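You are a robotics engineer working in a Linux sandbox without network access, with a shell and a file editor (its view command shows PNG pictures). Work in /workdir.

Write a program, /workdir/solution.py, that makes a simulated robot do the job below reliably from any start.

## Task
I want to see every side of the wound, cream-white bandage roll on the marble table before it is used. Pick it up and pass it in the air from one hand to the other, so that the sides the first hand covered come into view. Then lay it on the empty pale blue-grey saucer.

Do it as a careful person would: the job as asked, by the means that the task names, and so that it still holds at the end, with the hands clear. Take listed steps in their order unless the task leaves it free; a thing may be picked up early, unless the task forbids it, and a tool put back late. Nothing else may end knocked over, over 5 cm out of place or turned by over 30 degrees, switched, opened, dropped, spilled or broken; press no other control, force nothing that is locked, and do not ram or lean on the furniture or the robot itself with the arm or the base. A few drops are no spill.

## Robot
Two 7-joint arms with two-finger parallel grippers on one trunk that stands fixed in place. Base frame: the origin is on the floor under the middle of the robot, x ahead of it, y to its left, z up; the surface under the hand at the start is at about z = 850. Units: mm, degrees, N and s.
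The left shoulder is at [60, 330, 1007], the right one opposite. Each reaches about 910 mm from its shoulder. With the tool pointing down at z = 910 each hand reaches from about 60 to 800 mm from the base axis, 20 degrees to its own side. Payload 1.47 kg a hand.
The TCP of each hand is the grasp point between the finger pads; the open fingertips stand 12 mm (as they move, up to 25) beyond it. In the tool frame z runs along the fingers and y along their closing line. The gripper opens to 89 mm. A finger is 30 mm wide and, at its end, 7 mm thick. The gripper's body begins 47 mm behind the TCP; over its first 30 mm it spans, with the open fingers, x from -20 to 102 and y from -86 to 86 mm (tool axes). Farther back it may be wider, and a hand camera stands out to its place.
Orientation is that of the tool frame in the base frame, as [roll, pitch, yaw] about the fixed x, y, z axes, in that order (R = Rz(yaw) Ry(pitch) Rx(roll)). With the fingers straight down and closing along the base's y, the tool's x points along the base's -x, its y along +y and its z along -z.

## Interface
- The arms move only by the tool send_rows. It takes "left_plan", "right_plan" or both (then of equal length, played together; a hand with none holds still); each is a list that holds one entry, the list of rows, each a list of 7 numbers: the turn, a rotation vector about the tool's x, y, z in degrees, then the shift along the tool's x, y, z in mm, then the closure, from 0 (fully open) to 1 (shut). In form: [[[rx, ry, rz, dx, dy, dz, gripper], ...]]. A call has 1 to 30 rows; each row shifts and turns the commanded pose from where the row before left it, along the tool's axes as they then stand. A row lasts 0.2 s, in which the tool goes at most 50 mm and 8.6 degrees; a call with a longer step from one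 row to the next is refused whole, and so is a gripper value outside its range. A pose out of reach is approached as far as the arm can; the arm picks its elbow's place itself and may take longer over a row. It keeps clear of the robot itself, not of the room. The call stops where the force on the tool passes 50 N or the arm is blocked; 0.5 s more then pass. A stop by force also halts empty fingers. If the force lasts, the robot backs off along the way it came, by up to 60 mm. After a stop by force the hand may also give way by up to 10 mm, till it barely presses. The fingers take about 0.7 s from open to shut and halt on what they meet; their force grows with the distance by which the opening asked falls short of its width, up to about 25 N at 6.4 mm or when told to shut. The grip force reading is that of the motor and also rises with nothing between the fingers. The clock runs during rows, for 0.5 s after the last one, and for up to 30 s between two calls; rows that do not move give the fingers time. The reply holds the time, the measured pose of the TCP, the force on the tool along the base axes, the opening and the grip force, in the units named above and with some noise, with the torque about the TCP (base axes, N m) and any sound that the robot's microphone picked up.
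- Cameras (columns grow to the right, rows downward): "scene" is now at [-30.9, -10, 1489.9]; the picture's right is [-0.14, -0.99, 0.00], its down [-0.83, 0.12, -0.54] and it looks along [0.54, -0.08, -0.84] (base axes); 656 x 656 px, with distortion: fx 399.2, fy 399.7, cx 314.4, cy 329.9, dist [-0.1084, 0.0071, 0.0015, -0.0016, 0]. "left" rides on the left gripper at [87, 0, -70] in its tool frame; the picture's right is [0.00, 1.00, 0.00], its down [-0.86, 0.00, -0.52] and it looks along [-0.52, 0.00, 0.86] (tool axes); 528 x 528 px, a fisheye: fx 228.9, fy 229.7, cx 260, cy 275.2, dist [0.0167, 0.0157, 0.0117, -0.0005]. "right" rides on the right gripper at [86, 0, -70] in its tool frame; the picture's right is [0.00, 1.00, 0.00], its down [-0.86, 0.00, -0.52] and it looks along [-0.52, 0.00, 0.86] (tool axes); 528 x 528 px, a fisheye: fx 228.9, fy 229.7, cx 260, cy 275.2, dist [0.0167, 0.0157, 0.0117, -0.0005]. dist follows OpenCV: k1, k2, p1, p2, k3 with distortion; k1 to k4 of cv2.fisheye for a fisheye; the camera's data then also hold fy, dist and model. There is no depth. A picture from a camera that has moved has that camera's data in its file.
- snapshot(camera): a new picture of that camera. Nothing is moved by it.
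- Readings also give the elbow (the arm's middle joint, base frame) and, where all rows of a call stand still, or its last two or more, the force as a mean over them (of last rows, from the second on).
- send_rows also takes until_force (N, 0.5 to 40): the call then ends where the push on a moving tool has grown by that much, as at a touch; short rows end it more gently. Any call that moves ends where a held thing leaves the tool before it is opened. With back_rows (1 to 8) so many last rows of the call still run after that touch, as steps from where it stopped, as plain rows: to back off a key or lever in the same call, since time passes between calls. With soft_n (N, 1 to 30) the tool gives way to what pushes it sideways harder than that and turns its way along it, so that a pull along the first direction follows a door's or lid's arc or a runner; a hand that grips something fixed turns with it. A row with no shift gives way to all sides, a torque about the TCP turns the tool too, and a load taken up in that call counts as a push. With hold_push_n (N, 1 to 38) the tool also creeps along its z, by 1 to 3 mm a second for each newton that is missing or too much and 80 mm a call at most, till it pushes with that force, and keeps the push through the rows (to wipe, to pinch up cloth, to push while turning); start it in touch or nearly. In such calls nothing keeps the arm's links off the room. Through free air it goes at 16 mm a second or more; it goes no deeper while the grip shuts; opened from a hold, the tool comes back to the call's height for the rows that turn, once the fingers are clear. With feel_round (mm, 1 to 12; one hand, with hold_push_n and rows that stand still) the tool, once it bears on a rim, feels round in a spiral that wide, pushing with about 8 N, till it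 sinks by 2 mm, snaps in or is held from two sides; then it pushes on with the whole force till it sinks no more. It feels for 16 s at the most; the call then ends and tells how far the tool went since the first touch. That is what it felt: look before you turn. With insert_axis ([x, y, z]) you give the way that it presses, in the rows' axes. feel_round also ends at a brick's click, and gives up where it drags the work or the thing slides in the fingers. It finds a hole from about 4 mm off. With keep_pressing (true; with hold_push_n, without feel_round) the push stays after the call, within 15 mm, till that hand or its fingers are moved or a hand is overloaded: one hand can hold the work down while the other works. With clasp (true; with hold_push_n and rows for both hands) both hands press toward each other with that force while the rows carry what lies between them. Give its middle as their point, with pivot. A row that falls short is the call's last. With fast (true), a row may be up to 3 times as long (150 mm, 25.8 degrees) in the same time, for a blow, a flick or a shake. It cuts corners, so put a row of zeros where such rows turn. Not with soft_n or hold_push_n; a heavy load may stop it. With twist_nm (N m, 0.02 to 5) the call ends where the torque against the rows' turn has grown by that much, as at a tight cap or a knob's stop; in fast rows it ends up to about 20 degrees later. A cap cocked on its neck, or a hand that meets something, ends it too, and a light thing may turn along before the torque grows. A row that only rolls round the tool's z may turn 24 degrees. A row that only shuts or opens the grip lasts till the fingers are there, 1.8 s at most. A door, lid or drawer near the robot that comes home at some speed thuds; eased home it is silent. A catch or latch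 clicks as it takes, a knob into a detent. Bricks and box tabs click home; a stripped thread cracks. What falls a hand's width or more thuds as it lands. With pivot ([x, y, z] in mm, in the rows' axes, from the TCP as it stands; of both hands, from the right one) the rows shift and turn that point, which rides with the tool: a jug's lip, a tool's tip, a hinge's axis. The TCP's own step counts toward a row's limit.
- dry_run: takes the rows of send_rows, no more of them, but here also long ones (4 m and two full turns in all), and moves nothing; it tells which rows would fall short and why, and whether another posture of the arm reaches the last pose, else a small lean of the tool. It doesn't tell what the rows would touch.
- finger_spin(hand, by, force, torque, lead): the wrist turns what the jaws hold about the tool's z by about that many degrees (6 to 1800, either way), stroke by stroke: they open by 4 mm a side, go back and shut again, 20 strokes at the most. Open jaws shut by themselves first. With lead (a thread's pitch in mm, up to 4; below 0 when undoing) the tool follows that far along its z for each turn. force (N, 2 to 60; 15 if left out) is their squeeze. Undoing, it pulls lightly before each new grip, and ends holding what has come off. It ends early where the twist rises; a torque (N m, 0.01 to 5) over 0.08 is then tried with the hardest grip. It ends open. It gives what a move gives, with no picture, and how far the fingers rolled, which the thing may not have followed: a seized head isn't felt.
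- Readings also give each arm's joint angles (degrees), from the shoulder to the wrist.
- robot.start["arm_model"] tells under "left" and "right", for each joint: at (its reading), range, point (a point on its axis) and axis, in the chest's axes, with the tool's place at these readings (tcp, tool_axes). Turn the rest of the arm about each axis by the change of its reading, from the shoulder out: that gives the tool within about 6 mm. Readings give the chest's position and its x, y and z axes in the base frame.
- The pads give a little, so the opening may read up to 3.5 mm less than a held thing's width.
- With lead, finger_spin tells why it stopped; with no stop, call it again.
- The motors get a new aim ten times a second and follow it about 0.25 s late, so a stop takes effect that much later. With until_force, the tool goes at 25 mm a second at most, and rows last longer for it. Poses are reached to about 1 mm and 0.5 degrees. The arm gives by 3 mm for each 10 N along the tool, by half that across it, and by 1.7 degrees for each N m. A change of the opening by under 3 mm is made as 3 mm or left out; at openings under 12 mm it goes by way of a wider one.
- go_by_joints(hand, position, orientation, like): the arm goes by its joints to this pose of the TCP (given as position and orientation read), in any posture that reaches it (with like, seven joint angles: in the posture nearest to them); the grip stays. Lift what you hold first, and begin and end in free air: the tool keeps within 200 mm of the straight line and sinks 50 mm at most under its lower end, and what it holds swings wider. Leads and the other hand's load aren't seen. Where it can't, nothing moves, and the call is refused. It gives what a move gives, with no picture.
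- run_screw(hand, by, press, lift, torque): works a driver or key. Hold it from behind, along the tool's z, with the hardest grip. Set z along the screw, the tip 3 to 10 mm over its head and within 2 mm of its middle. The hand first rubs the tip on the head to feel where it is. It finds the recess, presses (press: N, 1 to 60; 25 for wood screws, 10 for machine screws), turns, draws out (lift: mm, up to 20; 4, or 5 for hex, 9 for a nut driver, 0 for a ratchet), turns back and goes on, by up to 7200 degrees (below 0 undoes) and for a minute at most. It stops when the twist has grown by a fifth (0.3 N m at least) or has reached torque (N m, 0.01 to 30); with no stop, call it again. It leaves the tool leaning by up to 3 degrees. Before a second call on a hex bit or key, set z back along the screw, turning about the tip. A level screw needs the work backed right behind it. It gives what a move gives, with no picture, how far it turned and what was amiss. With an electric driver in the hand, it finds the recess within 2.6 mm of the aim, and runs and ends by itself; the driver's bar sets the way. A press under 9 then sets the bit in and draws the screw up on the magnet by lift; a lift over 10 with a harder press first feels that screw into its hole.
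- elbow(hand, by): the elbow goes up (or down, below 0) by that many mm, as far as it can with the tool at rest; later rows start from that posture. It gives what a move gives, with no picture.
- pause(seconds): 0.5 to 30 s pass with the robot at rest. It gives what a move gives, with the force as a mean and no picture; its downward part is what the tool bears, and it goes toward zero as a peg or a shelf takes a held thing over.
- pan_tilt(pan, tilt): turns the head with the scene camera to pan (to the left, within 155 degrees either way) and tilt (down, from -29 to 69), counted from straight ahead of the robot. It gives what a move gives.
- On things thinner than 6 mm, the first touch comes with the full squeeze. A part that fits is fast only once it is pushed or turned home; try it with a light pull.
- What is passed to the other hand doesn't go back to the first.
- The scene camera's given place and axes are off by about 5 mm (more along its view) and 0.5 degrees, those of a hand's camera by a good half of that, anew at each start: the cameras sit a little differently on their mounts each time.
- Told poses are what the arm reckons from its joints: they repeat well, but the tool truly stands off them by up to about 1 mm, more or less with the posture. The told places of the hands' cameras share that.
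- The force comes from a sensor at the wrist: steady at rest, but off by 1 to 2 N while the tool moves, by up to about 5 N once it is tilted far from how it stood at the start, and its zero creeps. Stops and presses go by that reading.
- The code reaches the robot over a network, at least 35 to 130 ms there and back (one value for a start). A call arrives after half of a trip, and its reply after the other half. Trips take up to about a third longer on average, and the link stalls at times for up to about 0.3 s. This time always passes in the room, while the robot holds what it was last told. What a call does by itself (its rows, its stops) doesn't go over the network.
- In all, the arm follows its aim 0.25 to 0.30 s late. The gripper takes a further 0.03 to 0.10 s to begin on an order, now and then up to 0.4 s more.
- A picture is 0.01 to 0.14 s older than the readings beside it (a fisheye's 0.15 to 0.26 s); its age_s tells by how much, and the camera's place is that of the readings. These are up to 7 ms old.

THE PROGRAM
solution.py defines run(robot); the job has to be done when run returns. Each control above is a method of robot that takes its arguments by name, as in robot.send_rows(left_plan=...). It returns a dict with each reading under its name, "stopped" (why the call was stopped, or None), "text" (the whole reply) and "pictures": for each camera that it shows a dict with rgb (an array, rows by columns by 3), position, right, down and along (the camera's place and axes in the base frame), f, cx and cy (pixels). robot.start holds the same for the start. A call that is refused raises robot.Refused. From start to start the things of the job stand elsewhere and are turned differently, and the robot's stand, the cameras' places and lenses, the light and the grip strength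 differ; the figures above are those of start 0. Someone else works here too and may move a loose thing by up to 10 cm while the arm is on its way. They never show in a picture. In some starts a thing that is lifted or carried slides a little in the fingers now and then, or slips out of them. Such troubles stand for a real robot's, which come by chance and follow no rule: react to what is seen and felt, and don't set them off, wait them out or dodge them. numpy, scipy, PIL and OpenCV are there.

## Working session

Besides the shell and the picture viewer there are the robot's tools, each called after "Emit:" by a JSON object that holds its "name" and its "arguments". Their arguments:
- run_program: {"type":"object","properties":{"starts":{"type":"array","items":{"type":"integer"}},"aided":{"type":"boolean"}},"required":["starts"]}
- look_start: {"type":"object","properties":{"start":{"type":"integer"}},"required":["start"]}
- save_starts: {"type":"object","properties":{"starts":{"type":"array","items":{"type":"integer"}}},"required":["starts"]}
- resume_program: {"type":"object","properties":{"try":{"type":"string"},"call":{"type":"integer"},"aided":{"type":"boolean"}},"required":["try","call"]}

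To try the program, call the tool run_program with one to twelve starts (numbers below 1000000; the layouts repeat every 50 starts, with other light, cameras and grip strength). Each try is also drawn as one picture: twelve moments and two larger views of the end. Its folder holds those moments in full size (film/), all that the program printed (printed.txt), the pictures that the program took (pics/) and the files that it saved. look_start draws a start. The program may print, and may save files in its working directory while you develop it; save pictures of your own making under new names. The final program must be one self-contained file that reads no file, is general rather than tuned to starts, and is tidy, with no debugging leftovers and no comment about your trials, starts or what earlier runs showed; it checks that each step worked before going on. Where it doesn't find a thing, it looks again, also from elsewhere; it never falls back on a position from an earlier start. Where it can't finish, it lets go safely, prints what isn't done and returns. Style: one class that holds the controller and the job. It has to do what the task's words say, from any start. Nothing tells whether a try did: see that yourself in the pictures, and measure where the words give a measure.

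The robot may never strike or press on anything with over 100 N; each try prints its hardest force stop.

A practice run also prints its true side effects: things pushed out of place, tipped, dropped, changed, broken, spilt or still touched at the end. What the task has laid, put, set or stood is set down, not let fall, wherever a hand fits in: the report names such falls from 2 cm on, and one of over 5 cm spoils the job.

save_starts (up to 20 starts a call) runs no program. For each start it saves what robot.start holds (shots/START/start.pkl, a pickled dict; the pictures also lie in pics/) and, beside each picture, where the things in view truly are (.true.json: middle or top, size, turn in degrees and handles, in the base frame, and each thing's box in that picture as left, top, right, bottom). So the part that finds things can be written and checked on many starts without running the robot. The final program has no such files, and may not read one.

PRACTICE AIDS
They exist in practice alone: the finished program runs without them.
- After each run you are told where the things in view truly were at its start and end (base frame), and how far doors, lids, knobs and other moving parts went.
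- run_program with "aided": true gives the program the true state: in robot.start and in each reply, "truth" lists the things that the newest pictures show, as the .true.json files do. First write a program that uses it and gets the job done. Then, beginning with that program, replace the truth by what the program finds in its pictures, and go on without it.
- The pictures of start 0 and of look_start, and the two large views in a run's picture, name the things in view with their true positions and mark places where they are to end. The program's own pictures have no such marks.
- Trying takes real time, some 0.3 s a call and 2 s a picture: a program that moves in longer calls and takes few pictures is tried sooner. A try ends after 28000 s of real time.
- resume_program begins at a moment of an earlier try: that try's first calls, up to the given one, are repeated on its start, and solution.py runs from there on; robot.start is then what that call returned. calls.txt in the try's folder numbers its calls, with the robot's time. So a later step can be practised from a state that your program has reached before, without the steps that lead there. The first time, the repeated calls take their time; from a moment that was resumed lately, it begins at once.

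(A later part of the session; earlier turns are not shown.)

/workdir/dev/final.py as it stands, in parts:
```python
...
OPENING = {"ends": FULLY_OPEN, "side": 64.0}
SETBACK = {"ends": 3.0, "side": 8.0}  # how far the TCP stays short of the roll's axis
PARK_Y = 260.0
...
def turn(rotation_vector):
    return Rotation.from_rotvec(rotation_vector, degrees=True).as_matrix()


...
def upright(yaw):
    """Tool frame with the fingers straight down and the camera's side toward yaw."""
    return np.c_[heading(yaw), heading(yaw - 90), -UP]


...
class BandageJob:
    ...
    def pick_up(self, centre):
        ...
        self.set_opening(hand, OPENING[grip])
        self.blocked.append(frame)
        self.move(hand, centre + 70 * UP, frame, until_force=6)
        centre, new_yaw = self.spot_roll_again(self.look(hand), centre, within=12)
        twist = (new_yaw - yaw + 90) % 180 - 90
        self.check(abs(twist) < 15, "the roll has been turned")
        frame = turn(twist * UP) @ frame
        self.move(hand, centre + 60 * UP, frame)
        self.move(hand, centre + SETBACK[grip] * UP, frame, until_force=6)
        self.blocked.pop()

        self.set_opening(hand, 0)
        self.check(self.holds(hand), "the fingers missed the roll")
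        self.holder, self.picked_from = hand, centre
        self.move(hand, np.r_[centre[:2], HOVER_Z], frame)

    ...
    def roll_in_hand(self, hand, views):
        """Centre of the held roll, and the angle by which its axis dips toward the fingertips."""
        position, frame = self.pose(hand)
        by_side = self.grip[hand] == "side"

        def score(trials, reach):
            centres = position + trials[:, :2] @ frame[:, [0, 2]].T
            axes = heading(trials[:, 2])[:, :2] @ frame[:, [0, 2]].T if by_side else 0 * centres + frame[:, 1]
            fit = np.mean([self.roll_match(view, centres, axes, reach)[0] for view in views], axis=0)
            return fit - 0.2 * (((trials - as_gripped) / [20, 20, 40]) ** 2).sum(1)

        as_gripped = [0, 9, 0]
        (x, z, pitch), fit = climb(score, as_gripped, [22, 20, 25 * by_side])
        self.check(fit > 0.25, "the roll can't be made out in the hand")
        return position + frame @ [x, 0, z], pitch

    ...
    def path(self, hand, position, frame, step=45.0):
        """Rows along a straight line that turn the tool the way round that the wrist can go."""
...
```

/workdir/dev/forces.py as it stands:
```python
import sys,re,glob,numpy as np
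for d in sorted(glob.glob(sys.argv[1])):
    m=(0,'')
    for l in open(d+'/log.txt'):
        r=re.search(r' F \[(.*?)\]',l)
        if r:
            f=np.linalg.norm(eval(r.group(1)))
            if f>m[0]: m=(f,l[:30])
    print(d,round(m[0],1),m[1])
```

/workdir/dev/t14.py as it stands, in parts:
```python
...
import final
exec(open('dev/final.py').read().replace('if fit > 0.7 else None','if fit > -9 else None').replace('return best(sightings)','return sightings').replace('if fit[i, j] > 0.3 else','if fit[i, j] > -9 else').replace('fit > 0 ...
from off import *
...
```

```bash
cd /workdir; cat > dev/slides.py <<'E'
import re,glob,sys,numpy as np
sys.path.insert(0,'dev')
from final import turn,upright
np.set_printoptions(precision=0,suppress=True,linewidth=200)
num=lambda s:np.array(re.findall(r'-?\d+\.?\d*',s),float)
for d in sorted(sum((glob.glob(p) for p in sys.argv[1:]),[])):
    P={};out=[]
    for l in open(d+'/log.txt'):
        m=re.search(r'send \((\w+),.* p \[(.*?)\] R\((.*?)\) w (\S+)',l)
        if m: r=num(m.group(3)); P[m.group(1)]=(num(m.group(2)),turn(r[1:])@upright(r[0]),float(m.group(4)))
        m=re.search(r'roll_in_hand \((\w+), .*? -> \((.*?)\) ',l)
        if m:
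            c=num(m.group(2)); p,R,w=P[m.group(1)]; o=R.T@(c[:3]-p); out.append(f"{'E' if w>60 else 'S'}({o[0]:.0f},{o[2]:.0f},{c[3]:.0f})")
        if 'force on the tool changed' in l: out.append('touch z=%.0f'%P[re.search(r'send \((\w+)',l).group(1)][0][2])
    print(d[5:],*out)
E
python dev/slides.py 'runs/00[678]*'
```

```text
006_start107 S(-3,14,-3) S(-3,14,-3) E(1,16,0) touch z=898
006_start113 E(1,4,0) E(0,4,0) S(1,9,-1) touch z=893
007_start100 E(0,7,0) E(0,7,0) S(-0,8,-2) touch z=892
007_start101 E(1,4,0) E(2,3,0) S(0,7,-1) touch z=892
007_start102 E(1,4,0) E(1,3,0) S(1,8,-1) touch z=892 E(1,3,0) touch z=886
007_start103 E(-3,3,0) E(-3,3,0) S(-2,11,-1) touch z=895
007_start104 E(-2,3,0) E(-2,3,0) S(0,9,-2) touch z=893
007_start105 E(0,4,0) E(1,3,0) S(1,9,-1) touch z=892
007_start106 E(-1,3,0) E(-1,3,0) S(0,10,1) touch z=894
007_start108 E(-1,5,0) E(-1,5,0) S(-2,16,-1) touch z=900
007_start109 E(-1,4,0) E(-1,5,0) S(-1,10,-1) touch z=893
007_start110 S(0,8,-0) S(0,8,-0) E(0,5,0) touch z=888
007_start111 E(-1,3,0) E(-1,3,0) S(-3,13,-2) touch z=900
007_start112 E(-4,5,0) E(-3,5,0) S(-2,10,1) touch z=893
008_start102 E(1,3,0) E(2,2,0) S(-0,8,-1) touch z=892
008_start114 E(-0,3,0) E(-0,2,0) S(1,10,1) touch z=892
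008_start115 E(-1,2,0) E(-1,3,0) S(1,9,-2) touch z=900
008_start116 E(-3,10,0) E(-3,10,0) S(1,7,-2) touch z=894
008_start117 S(-4,10,1) S(-3,8,-1) E(-0,4,0) touch z=887
008_start118 E(-2,4,0) E(-1,4,0) S(1,8,-2) touch z=892
008_start119 E(-0,2,0) E(-1,3,0) S(-6,14,-4) touch z=899
008_start150 E(-1,4,0) E(-0,4,0) S(-0,8,-0) touch z=893
```

```bash
cd /workdir; python - <<'E'
s=open('dev/final.py').read()
def rep(a,b):
    global s
    assert s.count(a)==1,(a,s.count(a)); s=s.replace(a,b)
rep('''SETBACK = {"ends": 3.0, "side": 8.0}  # how far the TCP stays short of the roll's axis''','''SHORT = 3.0  # how far the TCP stays short of the roll's axis''')
s=s.replace('SETBACK[grip]','SHORT')
rep('as_gripped = [0, 9, 0]','as_gripped = [0, 7, 0]')
open('dev/final.py','w').write(s)
E
cat dev/final.py dev/hooks.py > solution.py; python -c "import solution"
```

```text
(no output)
```

Emit:
{"name": "run_program", "arguments": {"starts": [250,251,252,253,254,255,256,257,260,261,267,268]}}

```text
start 250: the program ran to its end; ended at 84 s after 58 calls; force stops 0; side effects: none; picture: runs/012_start250/film.png
truly, at the start (base frame, mm): bandage roll middle [363.0, 142.0, 873.0], turned 24.0 degrees; salad saucer middle [364.0, -224.0, 860.0], turned 164.0 degrees; brass mortar middle [560.0, 40.0, 901.0], turned 90.0 degrees; brass pestle middle [487.0, -65.0, 869.0], turned 0.0 degrees; espresso cup middle [520.0, 240.0, 879.0], turned 90.0 degrees; green olive middle [565.0, -191.0, 863.0], turned 144.0 degrees; green olive middle [572.0, -164.0, 863.0], turned 47.0 degrees; walnut middle [541.0, -299.0, 868.0], turned 60.0 degrees; almond cup middle [530.0, 330.0, 900.0], turned 90.0 degrees; green olive middle [585.0, -214.0, 863.0], turned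 -164.0 degrees; olive dish middle [590.0, -185.0, 858.0], turned 90.0 degrees; green olive middle [602.0, -194.0, 863.0], turned -56.0 degrees; green olive middle [608.0, -168.0, 863.0], turned 4.0 degrees; walnut middle [572.0, -331.0, 868.0], turned -129.0 degrees; walnut middle [595.0, -299.0, 868.0], turned 165.0 degrees; walnut dish middle [570.0, -330.0, 858.0], turned 90.0 degrees
truly, at the end (base frame, mm): bandage roll middle [364.0, -224.0, 883.0], turned 75.0 degrees; salad saucer middle [364.0, -224.0, 860.0], turned 164.0 degrees; blue thread reel middle [300.0, 393.0, 870.0], turned 90.0 degrees; espresso cup middle [520.0, 240.0, 879.0], turned 90.0 degrees; almond cup middle [530.0, 330.0, 900.0], turned 90.0 degrees; walnut middle [541.0, -299.0, 868.0], turned 60.0 degrees; brass pestle middle [487.0, -65.0, 869.0], turned 0.0 degrees; green olive middle [565.0, -191.0, 863.0], turned 144.0 degrees; walnut middle [572.0, -331.0, 868.0], turned -129.0 degrees; walnut dish middle [570.0, -330.0, 858.0], turned 90.0 degrees; green olive middle [585.0, -214.0, 863.0], turned -164.0 degrees; green olive middle [572.0, -164.0, 863.0], turned 47.0 degrees; walnut middle [595.0, -299.0, 868.0], turned 165.0 degrees; walnut middle [575.0, -371.0, 868.0], turned -176.0 degrees; olive dish middle [590.0, -185.0, 858.0], turned 90.0 degrees; green olive middle [602.0, -194.0, 863.0], turned -56.0 degrees
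The roll was passed from hand to hand, shown and laid on the saucer.

start 251: the program ran to its end; ended at 88 s after 58 calls; force stops 0; side effects: none; picture: runs/012_start251/film.png
truly, at the start (base frame, mm): bandage roll middle [365.0, 254.0, 873.0], turned -107.0 degrees; salad saucer middle [264.0, -422.0, 860.0], turned -17.0 degrees; brass pestle middle [487.0, -15.0, 869.0], turned 0.0 degrees; brass mortar middle [560.0, 90.0, 901.0], turned 90.0 degrees; blue thread reel middle [300.0, 227.0, 870.0], turned 90.0 degrees; green olive middle [572.0, -114.0, 863.0], turned 47.0 degrees; green olive middle [565.0, -141.0, 863.0], turned 144.0 degrees; espresso cup middle [520.0, 290.0, 879.0], turned 90.0 degrees; green olive middle [608.0, -118.0, 863.0], turned 4.0 degrees; olive dish middle [590.0, -135.0, 858.0], turned 90.0 degrees; green olive middle [602.0, -144.0, 863.0], turned -56.0 degrees; green olive middle [585.0, -164.0, 863.0], turned -164.0 degrees; walnut middle [541.0, -249.0, 868.0], turned 60.0 degrees; walnut middle [572.0, -281.0, 868.0], turned -129.0 degrees; walnut middle [575.0, -321.0, 868.0], turned -176.0 degrees; walnut dish middle [570.0, -280.0, 858.0], turned 90.0 degrees
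truly, at the end (base frame, mm): bandage roll middle [264.0, -422.0, 884.0], turned -136.0 degrees; salad saucer middle [264.0, -422.0, 860.0], turned -17.0 degrees; blue thread reel middle [300.0, 227.0, 870.0], turned 90.0 degrees; espresso cup middle [520.0, 290.0, 879.0], turned 90.0 degrees; almond cup middle [530.0, 380.0, 900.0], turned 90.0 degrees; walnut middle [541.0, -249.0, 868.0], turned 60.0 degrees; walnut middle [572.0, -281.0, 868.0], turned -129.0 degrees; walnut middle [575.0, -321.0, 868.0], turned -176.0 degrees; walnut dish middle [570.0, -280.0, 858.0], turned 90.0 degrees; brass mortar middle [560.0, 90.0, 901.0], turned 90.0 degrees; walnut middle [595.0, -249.0, 868.0], turned 165.0 degrees; green olive middle [565.0, -141.0, 863.0], turned 144.0 degrees; green olive middle [585.0, -164.0, 863.0], turned -164.0 degrees; brass pestle middle [487.0, -15.0, 869.0], turned 0.0 degrees; walnut middle [610.0, -287.0, 868.0], turned -128.0 degrees; green olive middle [572.0, -114.0, 863.0], turned 47.0 degrees
The roll was passed from hand to hand, shown and laid on the saucer.

start 252: the program ran to its end; ended at 89 s after 58 calls; force stops 0; side effects: none; picture: runs/012_start252/film.png
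truly, at the start (base frame, mm): bandage roll middle [380.0, 156.0, 873.0], turned 84.0 degrees; salad saucer middle [309.0, -355.0, 860.0], turned 127.0 degrees; blue thread reel middle [300.0, 147.0, 870.0], turned 90.0 degrees; brass mortar middle [560.0, 40.0, 901.0], turned 90.0 degrees; brass pestle middle [487.0, -65.0, 869.0], turned 0.0 degrees; espresso cup middle [520.0, 240.0, 879.0], turned 90.0 degrees; walnut middle [541.0, -299.0, 868.0], turned 60.0 degrees; walnut middle [572.0, -331.0, 868.0], turned -129.0 degrees; green olive middle [572.0, -164.0, 863.0], turned 47.0 degrees; walnut dish middle [570.0, -330.0, 858.0], turned 90.0 degrees; walnut middle [575.0, -371.0, 868.0], turned -176.0 degrees; green olive middle [565.0, -191.0, 863.0], turned 144.0 degrees; walnut middle [595.0, -299.0, 868.0], turned 165.0 degrees; green olive middle [585.0, -214.0, 863.0], turned -164.0 degrees; almond cup middle [530.0, 330.0, 900.0], turned 90.0 degrees; walnut middle [610.0, -337.0, 868.0], turned -128.0 degrees
truly, at the end (base frame, mm): bandage roll middle [308.0, -354.0, 884.0], turned 60.0 degrees; salad saucer middle [309.0, -355.0, 860.0], turned 127.0 degrees; blue thread reel middle [300.0, 147.0, 870.0], turned 90.0 degrees; espresso cup middle [520.0, 240.0, 879.0], turned 90.0 degrees; almond cup middle [530.0, 330.0, 900.0], turned 90.0 degrees; walnut middle [541.0, -299.0, 868.0], turned 60.0 degrees; brass pestle middle [487.0, -65.0, 869.0], turned 0.0 degrees; green olive middle [565.0, -191.0, 863.0], turned 144.0 degrees; walnut middle [572.0, -331.0, 868.0], turned -129.0 degrees; walnut dish middle [570.0, -330.0, 858.0], turned 90.0 degrees; green olive middle [585.0, -214.0, 863.0], turned -164.0 degrees; green olive middle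 [572.0, -164.0, 863.0], turned 47.0 degrees; walnut middle [595.0, -299.0, 868.0], turned 165.0 degrees; walnut middle [575.0, -371.0, 868.0], turned -176.0 degrees; olive dish middle [590.0, -185.0, 858.0], turned 90.0 degrees; green olive middle [602.0, -194.0, 863.0], turned -56.0 degrees
The roll was passed from hand to hand, shown and laid on the saucer.

start 253: the program ran to its end; ended at 85 s after 58 calls; force stops 0; side effects: none; picture: runs/012_start253/film.png
truly, at the start (base frame, mm): bandage roll middle [293.0, 15.0, 873.0], turned 51.0 degrees; salad saucer middle [312.0, -159.0, 860.0], turned -164.0 degrees; brass mortar middle [560.0, 40.0, 901.0], turned 90.0 degrees; brass pestle middle [487.0, -65.0, 869.0], turned 0.0 degrees; espresso cup middle [520.0, 240.0, 879.0], turned 90.0 degrees; blue thread reel middle [358.0, 300.0, 870.0], turned 90.0 degrees; walnut middle [541.0, -299.0, 868.0], turned 60.0 degrees; walnut middle [572.0, -331.0, 868.0], turned -129.0 degrees; almond cup middle [530.0, 330.0, 900.0], turned 90.0 degrees; walnut dish middle [570.0, -330.0, 858.0], turned 90.0 degrees; walnut middle [575.0, -371.0, 868.0], turned -176.0 degrees; green olive middle [565.0, -191.0, 863.0], turned 144.0 degrees; walnut middle [595.0, -299.0, 868.0], turned 165.0 degrees; green olive middle [585.0, -214.0, 863.0], turned -164.0 degrees; green olive middle [572.0, -164.0, 863.0], turned 47.0 degrees; walnut middle [610.0, -337.0, 868.0], turned -128.0 degrees
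truly, at the end (base frame, mm): bandage roll middle [313.0, -160.0, 884.0], turned 90.0 degrees; salad saucer middle [312.0, -159.0, 860.0], turned -164.0 degrees; blue thread reel middle [358.0, 300.0, 870.0], turned 90.0 degrees; espresso cup middle [520.0, 240.0, 879.0], turned 90.0 degrees; almond cup middle [530.0, 330.0, 900.0], turned 90.0 degrees; walnut middle [541.0, -299.0, 868.0], turned 60.0 degrees; brass pestle middle [487.0, -65.0, 869.0], turned 0.0 degrees; green olive middle [565.0, -191.0, 863.0], turned 144.0 degrees; walnut middle [572.0, -331.0, 868.0], turned -129.0 degrees; walnut dish middle [570.0, -330.0, 858.0], turned 90.0 degrees; green olive middle [585.0, -214.0, 863.0], turned -164.0 degrees; green olive middle [572.0, -164.0, 863.0], turned 47.0 degrees; walnut middle [595.0, -299.0, 868.0], turned 165.0 degrees; walnut middle [575.0, -371.0, 868.0], turned -176.0 degrees; olive dish middle [590.0, -185.0, 858.0], turned 90.0 degrees; green olive middle [602.0, -194.0, 863.0], turned -56.0 degrees
The roll was passed from hand to hand, shown and laid on the saucer.

start 254: the program ran to its end; ended at 89 s after 58 calls; force stops 0; side effects: none; picture: runs/012_start254/film.png
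truly, at the start (base frame, mm): bandage roll middle [411.0, 309.0, 873.0], turned 58.0 degrees; salad saucer middle [310.0, -91.0, 860.0], turned 57.0 degrees; almond cup middle [530.0, 380.0, 900.0], turned 90.0 degrees; brass pestle middle [487.0, -15.0, 869.0], turned 0.0 degrees; brass mortar middle [560.0, 90.0, 901.0], turned 90.0 degrees; espresso cup middle [520.0, 290.0, 879.0], turned 90.0 degrees; date middle [575.0, 510.0, 863.0], turned -43.0 degrees; green olive middle [572.0, -115.0, 863.0], turned 47.0 degrees; date middle [554.0, 551.0, 863.0], turned -97.0 degrees; green olive middle [564.0, -141.0, 863.0], turned 144.0 degrees; date middle [594.0, 537.0, 863.0], turned 90.0 degrees; blue thread reel middle [300.0, 264.0, 870.0], turned 90.0 degrees; date middle [617.0, 496.0, 863.0], turned -166.0 degrees; green olive middle [608.0, -119.0, 863.0], turned 4.0 degrees; olive dish middle [590.0, -135.0, 858.0], turned 90.0 degrees; green olive middle [602.0, -144.0, 863.0], turned -56.0 degrees
truly, at the end (base frame, mm): bandage roll middle [310.0, -92.0, 884.0], turned 180.0 degrees; salad saucer middle [310.0, -91.0, 860.0], turned 57.0 degrees; blue thread reel middle [300.0, 264.0, 870.0], turned 90.0 degrees; espresso cup middle [520.0, 290.0, 879.0], turned 90.0 degrees; almond cup middle [530.0, 380.0, 900.0], turned 90.0 degrees; walnut middle [541.0, -249.0, 868.0], turned 60.0 degrees; walnut middle [572.0, -281.0, 868.0], turned -129.0 degrees; walnut middle [575.0, -321.0, 868.0], turned -176.0 degrees; walnut dish middle [570.0, -280.0, 858.0], turned 90.0 degrees; walnut middle [595.0, -249.0, 868.0], turned 165.0 degrees; brass mortar middle [560.0, 90.0, 901.0], turned 90.0 degrees; green olive middle [564.0, -141.0, 863.0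], turned 144.0 degrees; green olive middle [584.0, -164.0, 863.0], turned -164.0 degrees; brass pestle middle [487.0, -15.0, 869.0], turned 0.0 degrees; walnut middle [610.0, -287.0, 868.0], turned -128.0 degrees; green olive middle [572.0, -115.0, 863.0], turned 47.0 degrees
The roll was passed from hand to hand, shown and laid on the saucer.

start 255: the program ran to its end; ended at 89 s after 58 calls; force stops 0; side effects: none; picture: runs/012_start255/film.png
truly, at the start (base frame, mm): bandage roll middle [282.0, 270.0, 873.0], turned -71.0 degrees; salad saucer middle [334.0, -64.0, 860.0], turned 7.0 degrees; zest grater middle [500.0, 600.0, 947.0], turned 90.0 degrees; almond cup middle [530.0, 280.0, 900.0], turned 90.0 degrees; date middle [554.0, 451.0, 863.0], turned -97.0 degrees; date middle [574.0, 410.0, 863.0], turned -43.0 degrees; date middle [580.0, 485.0, 863.0], turned 125.0 degrees; date middle [594.0, 438.0, 863.0], turned 90.0 degrees; date middle [616.0, 396.0, 863.0], turned -166.0 degrees; date dish middle [610.0, 450.0, 858.0], turned 90.0 degrees; date middle [621.0, 484.0, 863.0], turned 58.0 degrees; date middle [634.0, 428.0, 863.0], turned 162.0 degrees; brass mortar middle [560.0, -10.0, 901.0], turned 90.0 degrees; date middle [659.0, 477.0, 863.0], turned -59.0 degrees; brass pestle middle [487.0, -115.0, 869.0], turned 0.0 degrees; espresso cup middle [520.0, 190.0, 879.0], turned 90.0 degrees
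truly, at the end (base frame, mm): bandage roll middle [334.0, -64.0, 884.0], turned -90.0 degrees; salad saucer middle [334.0, -64.0, 860.0], turned 6.0 degrees; blue thread reel middle [200.0, 250.0, 870.0], turned 90.0 degrees; almond cup middle [530.0, 280.0, 900.0], turned 90.0 degrees; espresso cup middle [520.0, 190.0, 879.0], turned 90.0 degrees; brass pestle middle [487.0, -115.0, 869.0], turned 0.0 degrees; walnut middle [542.0, -349.0, 868.0], turned 60.0 degrees; green olive middle [565.0, -241.0, 863.0], turned 144.0 degrees; green olive middle [572.0, -214.0, 863.0], turned 47.0 degrees; green olive middle [585.0, -264.0, 863.0], turned -164.0 degrees; walnut middle [572.0, -381.0, 868.0], turned -129.0 degrees; olive dish middle [590.0, -235.0, 858.0], turned 90.0 degrees; green olive middle [602.0, -244.0, 863.0], turned -56.0 degrees; walnut dish middle [570.0, -380.0, 858.0], turned 90.0 degrees; walnut middle [595.0, -349.0, 868.0], turned 165.0 degrees; green olive middle [608.0, -218.0, 863.0], turned 4.0 degrees
The roll was passed from hand to hand, shown and laid on the saucer.

start 256: the program ran to its end; ended at 90 s after 58 calls; force stops 0; side effects: none; picture: runs/012_start256/film.png
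truly, at the start (base frame, mm): bandage roll middle [364.0, 221.0, 873.0], turned 27.0 degrees; salad saucer middle [288.0, -3.0, 860.0], turned 38.0 degrees; brass pestle middle [487.0, -15.0, 869.0], turned 0.0 degrees; brass mortar middle [560.0, 90.0, 901.0], turned 90.0 degrees; green olive middle [572.0, -115.0, 863.0], turned 47.0 degrees; blue thread reel middle [300.0, 291.0, 870.0], turned 90.0 degrees; green olive middle [564.0, -141.0, 863.0], turned 144.0 degrees; green olive middle [608.0, -119.0, 863.0], turned 4.0 degrees; olive dish middle [590.0, -135.0, 858.0], turned 90.0 degrees; green olive middle [602.0, -144.0, 863.0], turned -56.0 degrees; green olive middle [584.0, -164.0, 863.0], turned -164.0 degrees; almond cup middle [530.0, 380.0, 900.0], turned 90.0 degrees; espresso cup middle [520.0, 290.0, 879.0], turned 90.0 degrees; walnut middle [541.0, -249.0, 868.0], turned 60.0 degrees; olive pitter plunger middle [800.0, -40.0, 1023.0], slid to -0.0 (shut 0.0, open 44.0); walnut middle [595.0, -249.0, 868.0], turned 165.0 degrees
truly, at the end (base frame, mm): bandage roll middle [288.0, -5.0, 884.0], turned 105.0 degrees; salad saucer middle [288.0, -3.0, 860.0], turned 38.0 degrees; blue thread reel middle [300.0, 291.0, 870.0], turned 90.0 degrees; espresso cup middle [520.0, 290.0, 879.0], turned 90.0 degrees; almond cup middle [530.0, 380.0, 900.0], turned 90.0 degrees; walnut middle [541.0, -249.0, 868.0], turned 60.0 degrees; walnut middle [572.0, -281.0, 868.0], turned -129.0 degrees; walnut middle [575.0, -321.0, 868.0], turned -176.0 degrees; walnut dish middle [570.0, -280.0, 858.0], turned 90.0 degrees; brass mortar middle [560.0, 90.0, 901.0], turned 90.0 degrees; walnut middle [595.0, -249.0, 868.0], turned 165.0 degrees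; green olive middle [564.0, -141.0, 863.0], turned 144.0 degrees; green olive middle [584.0, -164.0, 863.0], turned -164.0 degrees; brass pestle middle [487.0, -15.0, 869.0], turned 0.0 degrees; walnut middle [610.0, -287.0, 868.0], turned -128.0 degrees; green olive middle [572.0, -115.0, 863.0], turned 47.0 degrees
truly, parts that move: olive pitter plunger slides from 0 (shut) to 44 (open) mm: -0 at the start, -0 to -0 on the way, -0 at the end
The roll was passed from hand to hand, shown and laid on the saucer.

start 257: the program ran to its end; ended at 91 s after 59 calls; force stops 0; side effects: none; picture: runs/012_start257/film.png
truly, at the start (base frame, mm): bandage roll middle [417.0, 85.0, 873.0], turned -8.0 degrees; salad saucer middle [259.0, -58.0, 860.0], turned -123.0 degrees; brass pestle middle [487.0, -65.0, 869.0], turned 0.0 degrees; espresso cup middle [520.0, 240.0, 879.0], turned 90.0 degrees; green olive middle [565.0, -191.0, 863.0], turned 144.0 degrees; green olive middle [572.0, -164.0, 863.0], turned 47.0 degrees; blue thread reel middle [210.0, 300.0, 870.0], turned 90.0 degrees; walnut middle [541.0, -299.0, 868.0], turned 60.0 degrees; almond cup middle [530.0, 330.0, 900.0], turned 90.0 degrees; green olive middle [585.0, -214.0, 863.0], turned -164.0 degrees; brass mortar middle [560.0, 40.0, 901.0], turned 90.0 degrees; olive dish middle [590.0, -185.0, 858.0], turned 90.0 degrees; green olive middle [602.0, -194.0, 863.0], turned -56.0 degrees; green olive middle [608.0, -168.0, 863.0], turned 4.0 degrees; walnut middle [572.0, -331.0, 868.0], turned -129.0 degrees; walnut middle [595.0, -299.0, 868.0], turned 165.0 degrees
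truly, at the end (base frame, mm): bandage roll middle [260.0, -57.0, 884.0], turned -165.0 degrees; salad saucer middle [260.0, -58.0, 860.0], turned -122.0 degrees; blue thread reel middle [210.0, 300.0, 870.0], turned 90.0 degrees; espresso cup middle [520.0, 240.0, 879.0], turned 90.0 degrees; almond cup middle [530.0, 330.0, 900.0], turned 90.0 degrees; walnut middle [541.0, -299.0, 868.0], turned 60.0 degrees; brass pestle middle [487.0, -65.0, 869.0], turned 0.0 degrees; green olive middle [565.0, -191.0, 863.0], turned 144.0 degrees; walnut middle [572.0, -331.0, 868.0], turned -129.0 degrees; walnut dish middle [570.0, -330.0, 858.0], turned 90.0 degrees; green olive middle [585.0, -214.0, 863.0], turned -164.0 degrees; green olive middle [572.0, -164.0, 863.0], turned 47.0 degrees; walnut middle [595.0, -299.0, 868.0], turned 165.0 degrees; walnut middle [575.0, -371.0, 868.0], turned -176.0 degrees; olive dish middle [590.0, -185.0, 858.0], turned 90.0 degrees; green olive middle [602.0, -194.0, 863.0], turned -56.0 degrees
The roll was passed from hand to hand, shown and laid on the saucer.

start 260: the program ran to its end; ended at 91 s after 58 calls; force stops 0; side effects: none; picture: runs/012_start260/film.png
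truly, at the start (base frame, mm): bandage roll middle [327.0, 344.0, 873.0], turned -67.0 degrees; salad saucer middle [353.0, 88.0, 860.0], turned 18.0 degrees; brass pestle middle [487.0, -15.0, 869.0], turned 0.0 degrees; brass mortar middle [560.0, 90.0, 901.0], turned 90.0 degrees; blue thread reel middle [300.0, 439.0, 870.0], turned 90.0 degrees; almond cup middle [530.0, 380.0, 900.0], turned 90.0 degrees; green olive middle [572.0, -114.0, 863.0], turned 47.0 degrees; espresso cup middle [520.0, 290.0, 879.0], turned 90.0 degrees; green olive middle [565.0, -141.0, 863.0], turned 144.0 degrees; zest grater middle [500.0, 700.0, 947.0], turned 90.0 degrees; green olive middle [608.0, -118.0, 863.0], turned 4.0 degrees; date middle [554.0, 551.0, 863.0], turned -97.0 degrees; olive dish middle [590.0, -135.0, 858.0], turned 90.0 degrees; date middle [574.0, 510.0, 863.0], turned -43.0 degrees; green olive middle [602.0, -144.0, 863.0], turned -56.0 degrees; green olive middle [585.0, -164.0, 863.0], turned -164.0 degrees
truly, at the end (base frame, mm): bandage roll middle [354.0, 88.0, 884.0], turned 45.0 degrees; salad saucer middle [353.0, 88.0, 860.0], turned 18.0 degrees; espresso cup middle [520.0, 290.0, 879.0], turned 90.0 degrees; blue thread reel middle [300.0, 439.0, 870.0], turned 90.0 degrees; almond cup middle [530.0, 380.0, 900.0], turned 90.0 degrees; walnut middle [541.0, -249.0, 868.0], turned 60.0 degrees; walnut middle [572.0, -281.0, 868.0], turned -129.0 degrees; walnut middle [575.0, -321.0, 868.0], turned -176.0 degrees; walnut dish middle [570.0, -280.0, 858.0], turned 90.0 degrees; brass mortar middle [560.0, 90.0, 901.0], turned 90.0 degrees; walnut middle [595.0, -249.0, 868.0], turned 165.0 degrees; green olive middle [565.0, -141.0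, 863.0], turned 144.0 degrees; green olive middle [585.0, -164.0, 863.0], turned -164.0 degrees; brass pestle middle [487.0, -15.0, 869.0], turned 0.0 degrees; walnut middle [610.0, -287.0, 868.0], turned -128.0 degrees; green olive middle [572.0, -114.0, 863.0], turned 47.0 degrees
The roll was passed from hand to hand, shown and laid on the saucer.

start 261: the program ran to its end; ended at 93 s after 58 calls; force stops 0; side effects: none; picture: runs/012_start261/film.png
truly, at the start (base frame, mm): bandage roll middle [212.0, 85.0, 873.0], turned -94.0 degrees; salad saucer middle [372.0, -515.0, 860.0], turned -127.0 degrees; orange half middle [545.0, -575.0, 868.0], turned 83.0 degrees; orange half middle [543.0, -659.0, 868.0], turned 85.0 degrees; water glass middle [600.0, -460.0, 903.0], turned 90.0 degrees; orange middle [501.0, -751.0, 886.0]; brass pestle middle [487.0, -65.0, 869.0], turned 0.0 degrees; blue thread reel middle [300.0, 162.0, 870.0], turned 90.0 degrees; walnut middle [575.0, -371.0, 868.0], turned -176.0 degrees; orange half middle [630.0, -575.0, 868.0], turned 88.0 degrees; brass mortar middle [560.0, 40.0, 901.0], turned 90.0 degrees; walnut middle [541.0, -299.0, 868.0], turned 60.0 degrees; walnut middle [572.0, -331.0, 868.0], turned -129.0 degrees; orange half middle [628.0, -660.0, 868.0], turned 82.0 degrees; walnut dish middle [570.0, -330.0, 858.0], turned 90.0 degrees; walnut middle [610.0, -337.0, 868.0], turned -128.0 degrees
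truly, at the end (base frame, mm): bandage roll middle [371.0, -513.0, 884.0], turned 31.0 degrees; salad saucer middle [372.0, -515.0, 860.0], turned -128.0 degrees; blue thread reel middle [300.0, 162.0, 870.0], turned 90.0 degrees; espresso cup middle [520.0, 240.0, 879.0], turned 90.0 degrees; almond cup middle [530.0, 330.0, 900.0], turned 90.0 degrees; walnut middle [541.0, -299.0, 868.0], turned 60.0 degrees; brass pestle middle [487.0, -65.0, 869.0], turned 0.0 degrees; green olive middle [564.0, -191.0, 863.0], turned 144.0 degrees; walnut middle [572.0, -331.0, 868.0], turned -129.0 degrees; walnut dish middle [570.0, -330.0, 858.0], turned 90.0 degrees; green olive middle [584.0, -214.0, 863.0], turned -164.0 degrees; green olive middle [572.0, -165.0, 863.0], turned 47.0 degrees; walnut middle [595.0, -299.0, 868.0], turned 165.0 degrees; walnut middle [575.0, -371.0, 868.0], turned -176.0 degrees; olive dish middle [590.0, -185.0, 858.0], turned 90.0 degrees; green olive middle [602.0, -194.0, 863.0], turned -56.0 degrees
The roll was passed from hand to hand, shown and laid on the saucer.

start 267: the program ran to its end; ended at 97 s after 58 calls; force stops 0; side effects: none; picture: runs/012_start267/film.png
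truly, at the start (base frame, mm): bandage roll middle [369.0, -162.0, 873.0], turned 33.0 degrees; salad saucer middle [338.0, -356.0, 860.0], turned 32.0 degrees; brass pestle middle [487.0, -65.0, 869.0], turned 0.0 degrees; brass mortar middle [560.0, 40.0, 901.0], turned 90.0 degrees; green olive middle [572.0, -164.0, 863.0], turned 47.0 degrees; green olive middle [565.0, -191.0, 863.0], turned 144.0 degrees; blue thread reel middle [300.0, 147.0, 870.0], turned 90.0 degrees; olive dish middle [590.0, -185.0, 858.0], turned 90.0 degrees; green olive middle [608.0, -168.0, 863.0], turned 4.0 degrees; walnut middle [541.0, -299.0, 868.0], turned 60.0 degrees; green olive middle [585.0, -214.0, 863.0], turned -164.0 degrees; green olive middle [602.0, -194.0, 863.0], turned -56.0 degrees; walnut middle [575.0, -371.0, 868.0], turned -176.0 degrees; water glass middle [600.0, -460.0, 903.0], turned 90.0 degrees; walnut middle [572.0, -331.0, 868.0], turned -129.0 degrees; walnut dish middle [570.0, -330.0, 858.0], turned 90.0 degrees
truly, at the end (base frame, mm): bandage roll middle [338.0, -358.0, 884.0], turned 150.0 degrees; salad saucer middle [338.0, -356.0, 860.0], turned 32.0 degrees; blue thread reel middle [300.0, 147.0, 870.0], turned 90.0 degrees; espresso cup middle [520.0, 240.0, 879.0], turned 90.0 degrees; almond cup middle [530.0, 330.0, 900.0], turned 90.0 degrees; walnut middle [541.0, -299.0, 868.0], turned 60.0 degrees; brass pestle middle [487.0, -65.0, 869.0], turned 0.0 degrees; green olive middle [565.0, -191.0, 863.0], turned 144.0 degrees; walnut middle [572.0, -331.0, 868.0], turned -129.0 degrees; walnut dish middle [570.0, -330.0, 858.0], turned 90.0 degrees; green olive middle [585.0, -214.0, 863.0], turned -164.0 degrees; green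 olive middle [572.0, -164.0, 863.0], turned 47.0 degrees; walnut middle [595.0, -299.0, 868.0], turned 165.0 degrees; walnut middle [575.0, -371.0, 868.0], turned -176.0 degrees; olive dish middle [590.0, -185.0, 858.0], turned 90.0 degrees; green olive middle [602.0, -194.0, 863.0], turned -56.0 degrees
The roll was passed from hand to hand, shown and laid on the saucer.

start 268: the program ran to its end; ended at 93 s after 58 calls; force stops 0; side effects: none; picture: runs/012_start268/film.png
truly, at the start (base frame, mm): bandage roll middle [246.0, 230.0, 873.0], turned 29.0 degrees; salad saucer middle [341.0, 67.0, 860.0], turned -50.0 degrees; blue thread reel middle [300.0, 475.0, 870.0], turned 90.0 degrees; zest grater middle [500.0, 650.0, 947.0], turned 90.0 degrees; brass pestle middle [487.0, -65.0, 869.0], turned 0.0 degrees; brass mortar middle [560.0, 40.0, 901.0], turned 90.0 degrees; almond cup middle [530.0, 330.0, 900.0], turned 90.0 degrees; date middle [554.0, 501.0, 863.0], turned -97.0 degrees; date middle [574.0, 460.0, 863.0], turned -43.0 degrees; date middle [580.0, 535.0, 863.0], turned 125.0 degrees; date middle [594.0, 488.0, 863.0], turned 90.0 degrees; date dish middle [610.0, 500.0, 858.0], turned 90.0 degrees; date middle [616.0, 446.0, 863.0], turned -166.0 degrees; date middle [621.0, 534.0, 863.0], turned 58.0 degrees; date middle [634.0, 478.0, 863.0], turned 162.0 degrees; green olive middle [572.0, -164.0, 863.0], turned 47.0 degrees
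truly, at the end (base frame, mm): bandage roll middle [341.0, 68.0, 884.0], turned -165.0 degrees; salad saucer middle [341.0, 67.0, 860.0], turned -50.0 degrees; espresso cup middle [520.0, 240.0, 879.0], turned 90.0 degrees; almond cup middle [530.0, 330.0, 900.0], turned 90.0 degrees; blue thread reel middle [300.0, 475.0, 870.0], turned 90.0 degrees; walnut middle [541.0, -299.0, 868.0], turned 60.0 degrees; brass pestle middle [487.0, -65.0, 869.0], turned 0.0 degrees; green olive middle [565.0, -191.0, 863.0], turned 144.0 degrees; walnut middle [572.0, -331.0, 868.0], turned -129.0 degrees; walnut dish middle [570.0, -330.0, 858.0], turned 90.0 degrees; green olive middle [585.0, -214.0, 863.0], turned -164.0 degrees; green olive middle [572.0, -164.0, 863.0], turned 47.0 degrees; walnut middle [595.0, -299.0, 868.0], turned 165.0 degrees; walnut middle [575.0, -371.0, 868.0], turned -176.0 degrees; olive dish middle [590.0, -185.0, 858.0], turned 90.0 degrees; green olive middle [602.0, -194.0, 863.0], turned -56.0 degrees
The roll was passed from hand to hand, shown and laid on the saucer.
```

```bash
cd /workdir; python dev/slides.py 'runs/012*'; python dev/forces.py 'runs/012*' | cut -c1-60; python - <<'E'
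import re,glob
for d in sorted(glob.glob('runs/012*')):
    L=open(d+'/log.txt').read()
    s=[max(map(float,re.findall(r'\((-?\d\.\d\d), \[',l))) for l in L.splitlines() if 'roll_sightings' in l]
    u=[(re.search(r'-> \((\d\.\d\d)',l) or [0,'-'])[1] for l in L.splitlines() if 'spot_saucer' in l]
    print(d[-3:],s,*u)
E
ls runs/012_start254/film
```

```text
012_start250 E(-1,4,0) E(-1,3,0) S(-0,4,-2) touch z=887
012_start251 E(-0,3,0) E(-0,3,0) S(1,3,-1) touch z=888
012_start252 E(-0,2,0) E(-1,3,0) S(-7,9,-3) touch z=893
012_start253 E(-2,5,0) E(-0,3,0) S(1,3,-1) touch z=887
012_start254 S(1,1,-2) S(0,2,-1) E(-4,5,0) touch z=888
012_start255 E(-3,5,0) E(-2,4,0) S(1,4,-1) touch z=887
012_start256 E(0,3,0) E(1,3,0) S(-15,13,-9) touch z=895
012_start257 S(1,3,-1) S(0,3,-0) E(-1,6,0) touch z=889
012_start260 S(1,2,-1) S(0,3,-1) E(-5,10,0) touch z=894
012_start261 E(-6,6,0) E(-7,6,0) S(-0,1,-0) touch z=884
012_start267 S(-1,4,-2) S(-1,3,-0) E(1,4,0) touch z=888
012_start268 S(3,16,-0) S(3,15,-1) E(-2,9,0) touch z=893
runs/012_start250 2.8 39.6 send (right, 2) {'soft_n'
runs/012_start251 2.5 42.6 send (right, 2) {'soft_n'
runs/012_start252 3.4 58.2 send (right, 23)  -> None
runs/012_start253 0.8 71.7 send (right, 11) {'until_
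runs/012_start254 2.1 41.3 send (right, 2) {'soft_n'
runs/012_start255 2.6 46.0 send (right, 2) {'soft_n'
runs/012_start256 1.2 83.7 send (right, 7)  -> None 
runs/012_start257 4.5 45.9 send (left, 4)  -> None p
runs/012_start260 1.7 40.8 send (right, 2) {'soft_n'
runs/012_start261 1.1 77.8 send (right, 12) {'until_
runs/012_start267 2.4 50.7 send (left, 4)  -> None p
runs/012_start268 5.0 42.8 send (right, 2) {'soft_n'
250 [1.23, 1.38, 0.38, 1.33, 1.23, 1.15, 0.17, 1.25] 0.81 - 0.80 0.54 0.57 0.79 - 0.77
251 [1.14, 1.18, 0.61, 1.17, 1.17, 1.01, 0.53, 1.04] 0.75 - 0.74 0.57 0.53 0.73 - 0.67
252 [1.17, 1.24, 0.49, 1.16, 1.15, 1.17, 0.32, 1.12] 0.82 - 0.80 0.53 0.57 0.79 - 0.74
253 [1.22, 0.92, 0.4, 1.23, 1.15, 1.09, 0.34, 1.22] 0.75 - 0.79 0.57 0.58 0.69 - 0.74
254 [1.21, 1.13, 0.45, 1.22, 1.1, 1.17, 0.28, 1.29] 0.80 - 0.77 0.76 0.43 0.73 - 0.73
255 [1.14, 1.23, 0.31, 1.15, 1.2, 1.13, 0.29, 1.19] 0.78 - 0.73 0.58 0.53 0.72 - 0.68
256 [1.14, 1.33, 0.61, 1.25, 1.27, 1.06, 0.61, 0.71] 0.70 0.45 0.47 0.65 0.48 0.69 0.46 0.47
257 [1.31, 1.17, 0.45, 1.18, 1.14, 1.24, 0.52, 1.11] 0.79 - 0.75 0.75 0.41 0.77 - 0.65
260 [1.2, 1.16, 0.68, 1.23, 1.1, 1.24, 1.19, 0.66] 0.82 0.82 - 0.69 0.37 0.81 0.79 -
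261 [1.21, 1.34, 0.63, 1.15, 1.15, 1.19, 0.48, 1.16] 0.77 - 0.76 0.50 0.49 0.58 - 0.47
267 [1.07, 0.26, 1.26, 1.05, 0.98, 1.04, 0.28, 0.98] 0.81 - 0.76 0.64 0.47 0.71 - 0.73
268 [1.14, 1.33, 0.3, 1.25, 1.15, 1.13, 1.3, 0.51] 0.81 0.82 - 0.80 0.52 0.77 0.80 -
00_0s.png
01_10s.png
02_15s.png
03_27s.png
04_32s.png
05_49s.png
06_55s.png
07_66s.png
08_71s.png
09_82s.png
10_88s.png
11_89s.png
```

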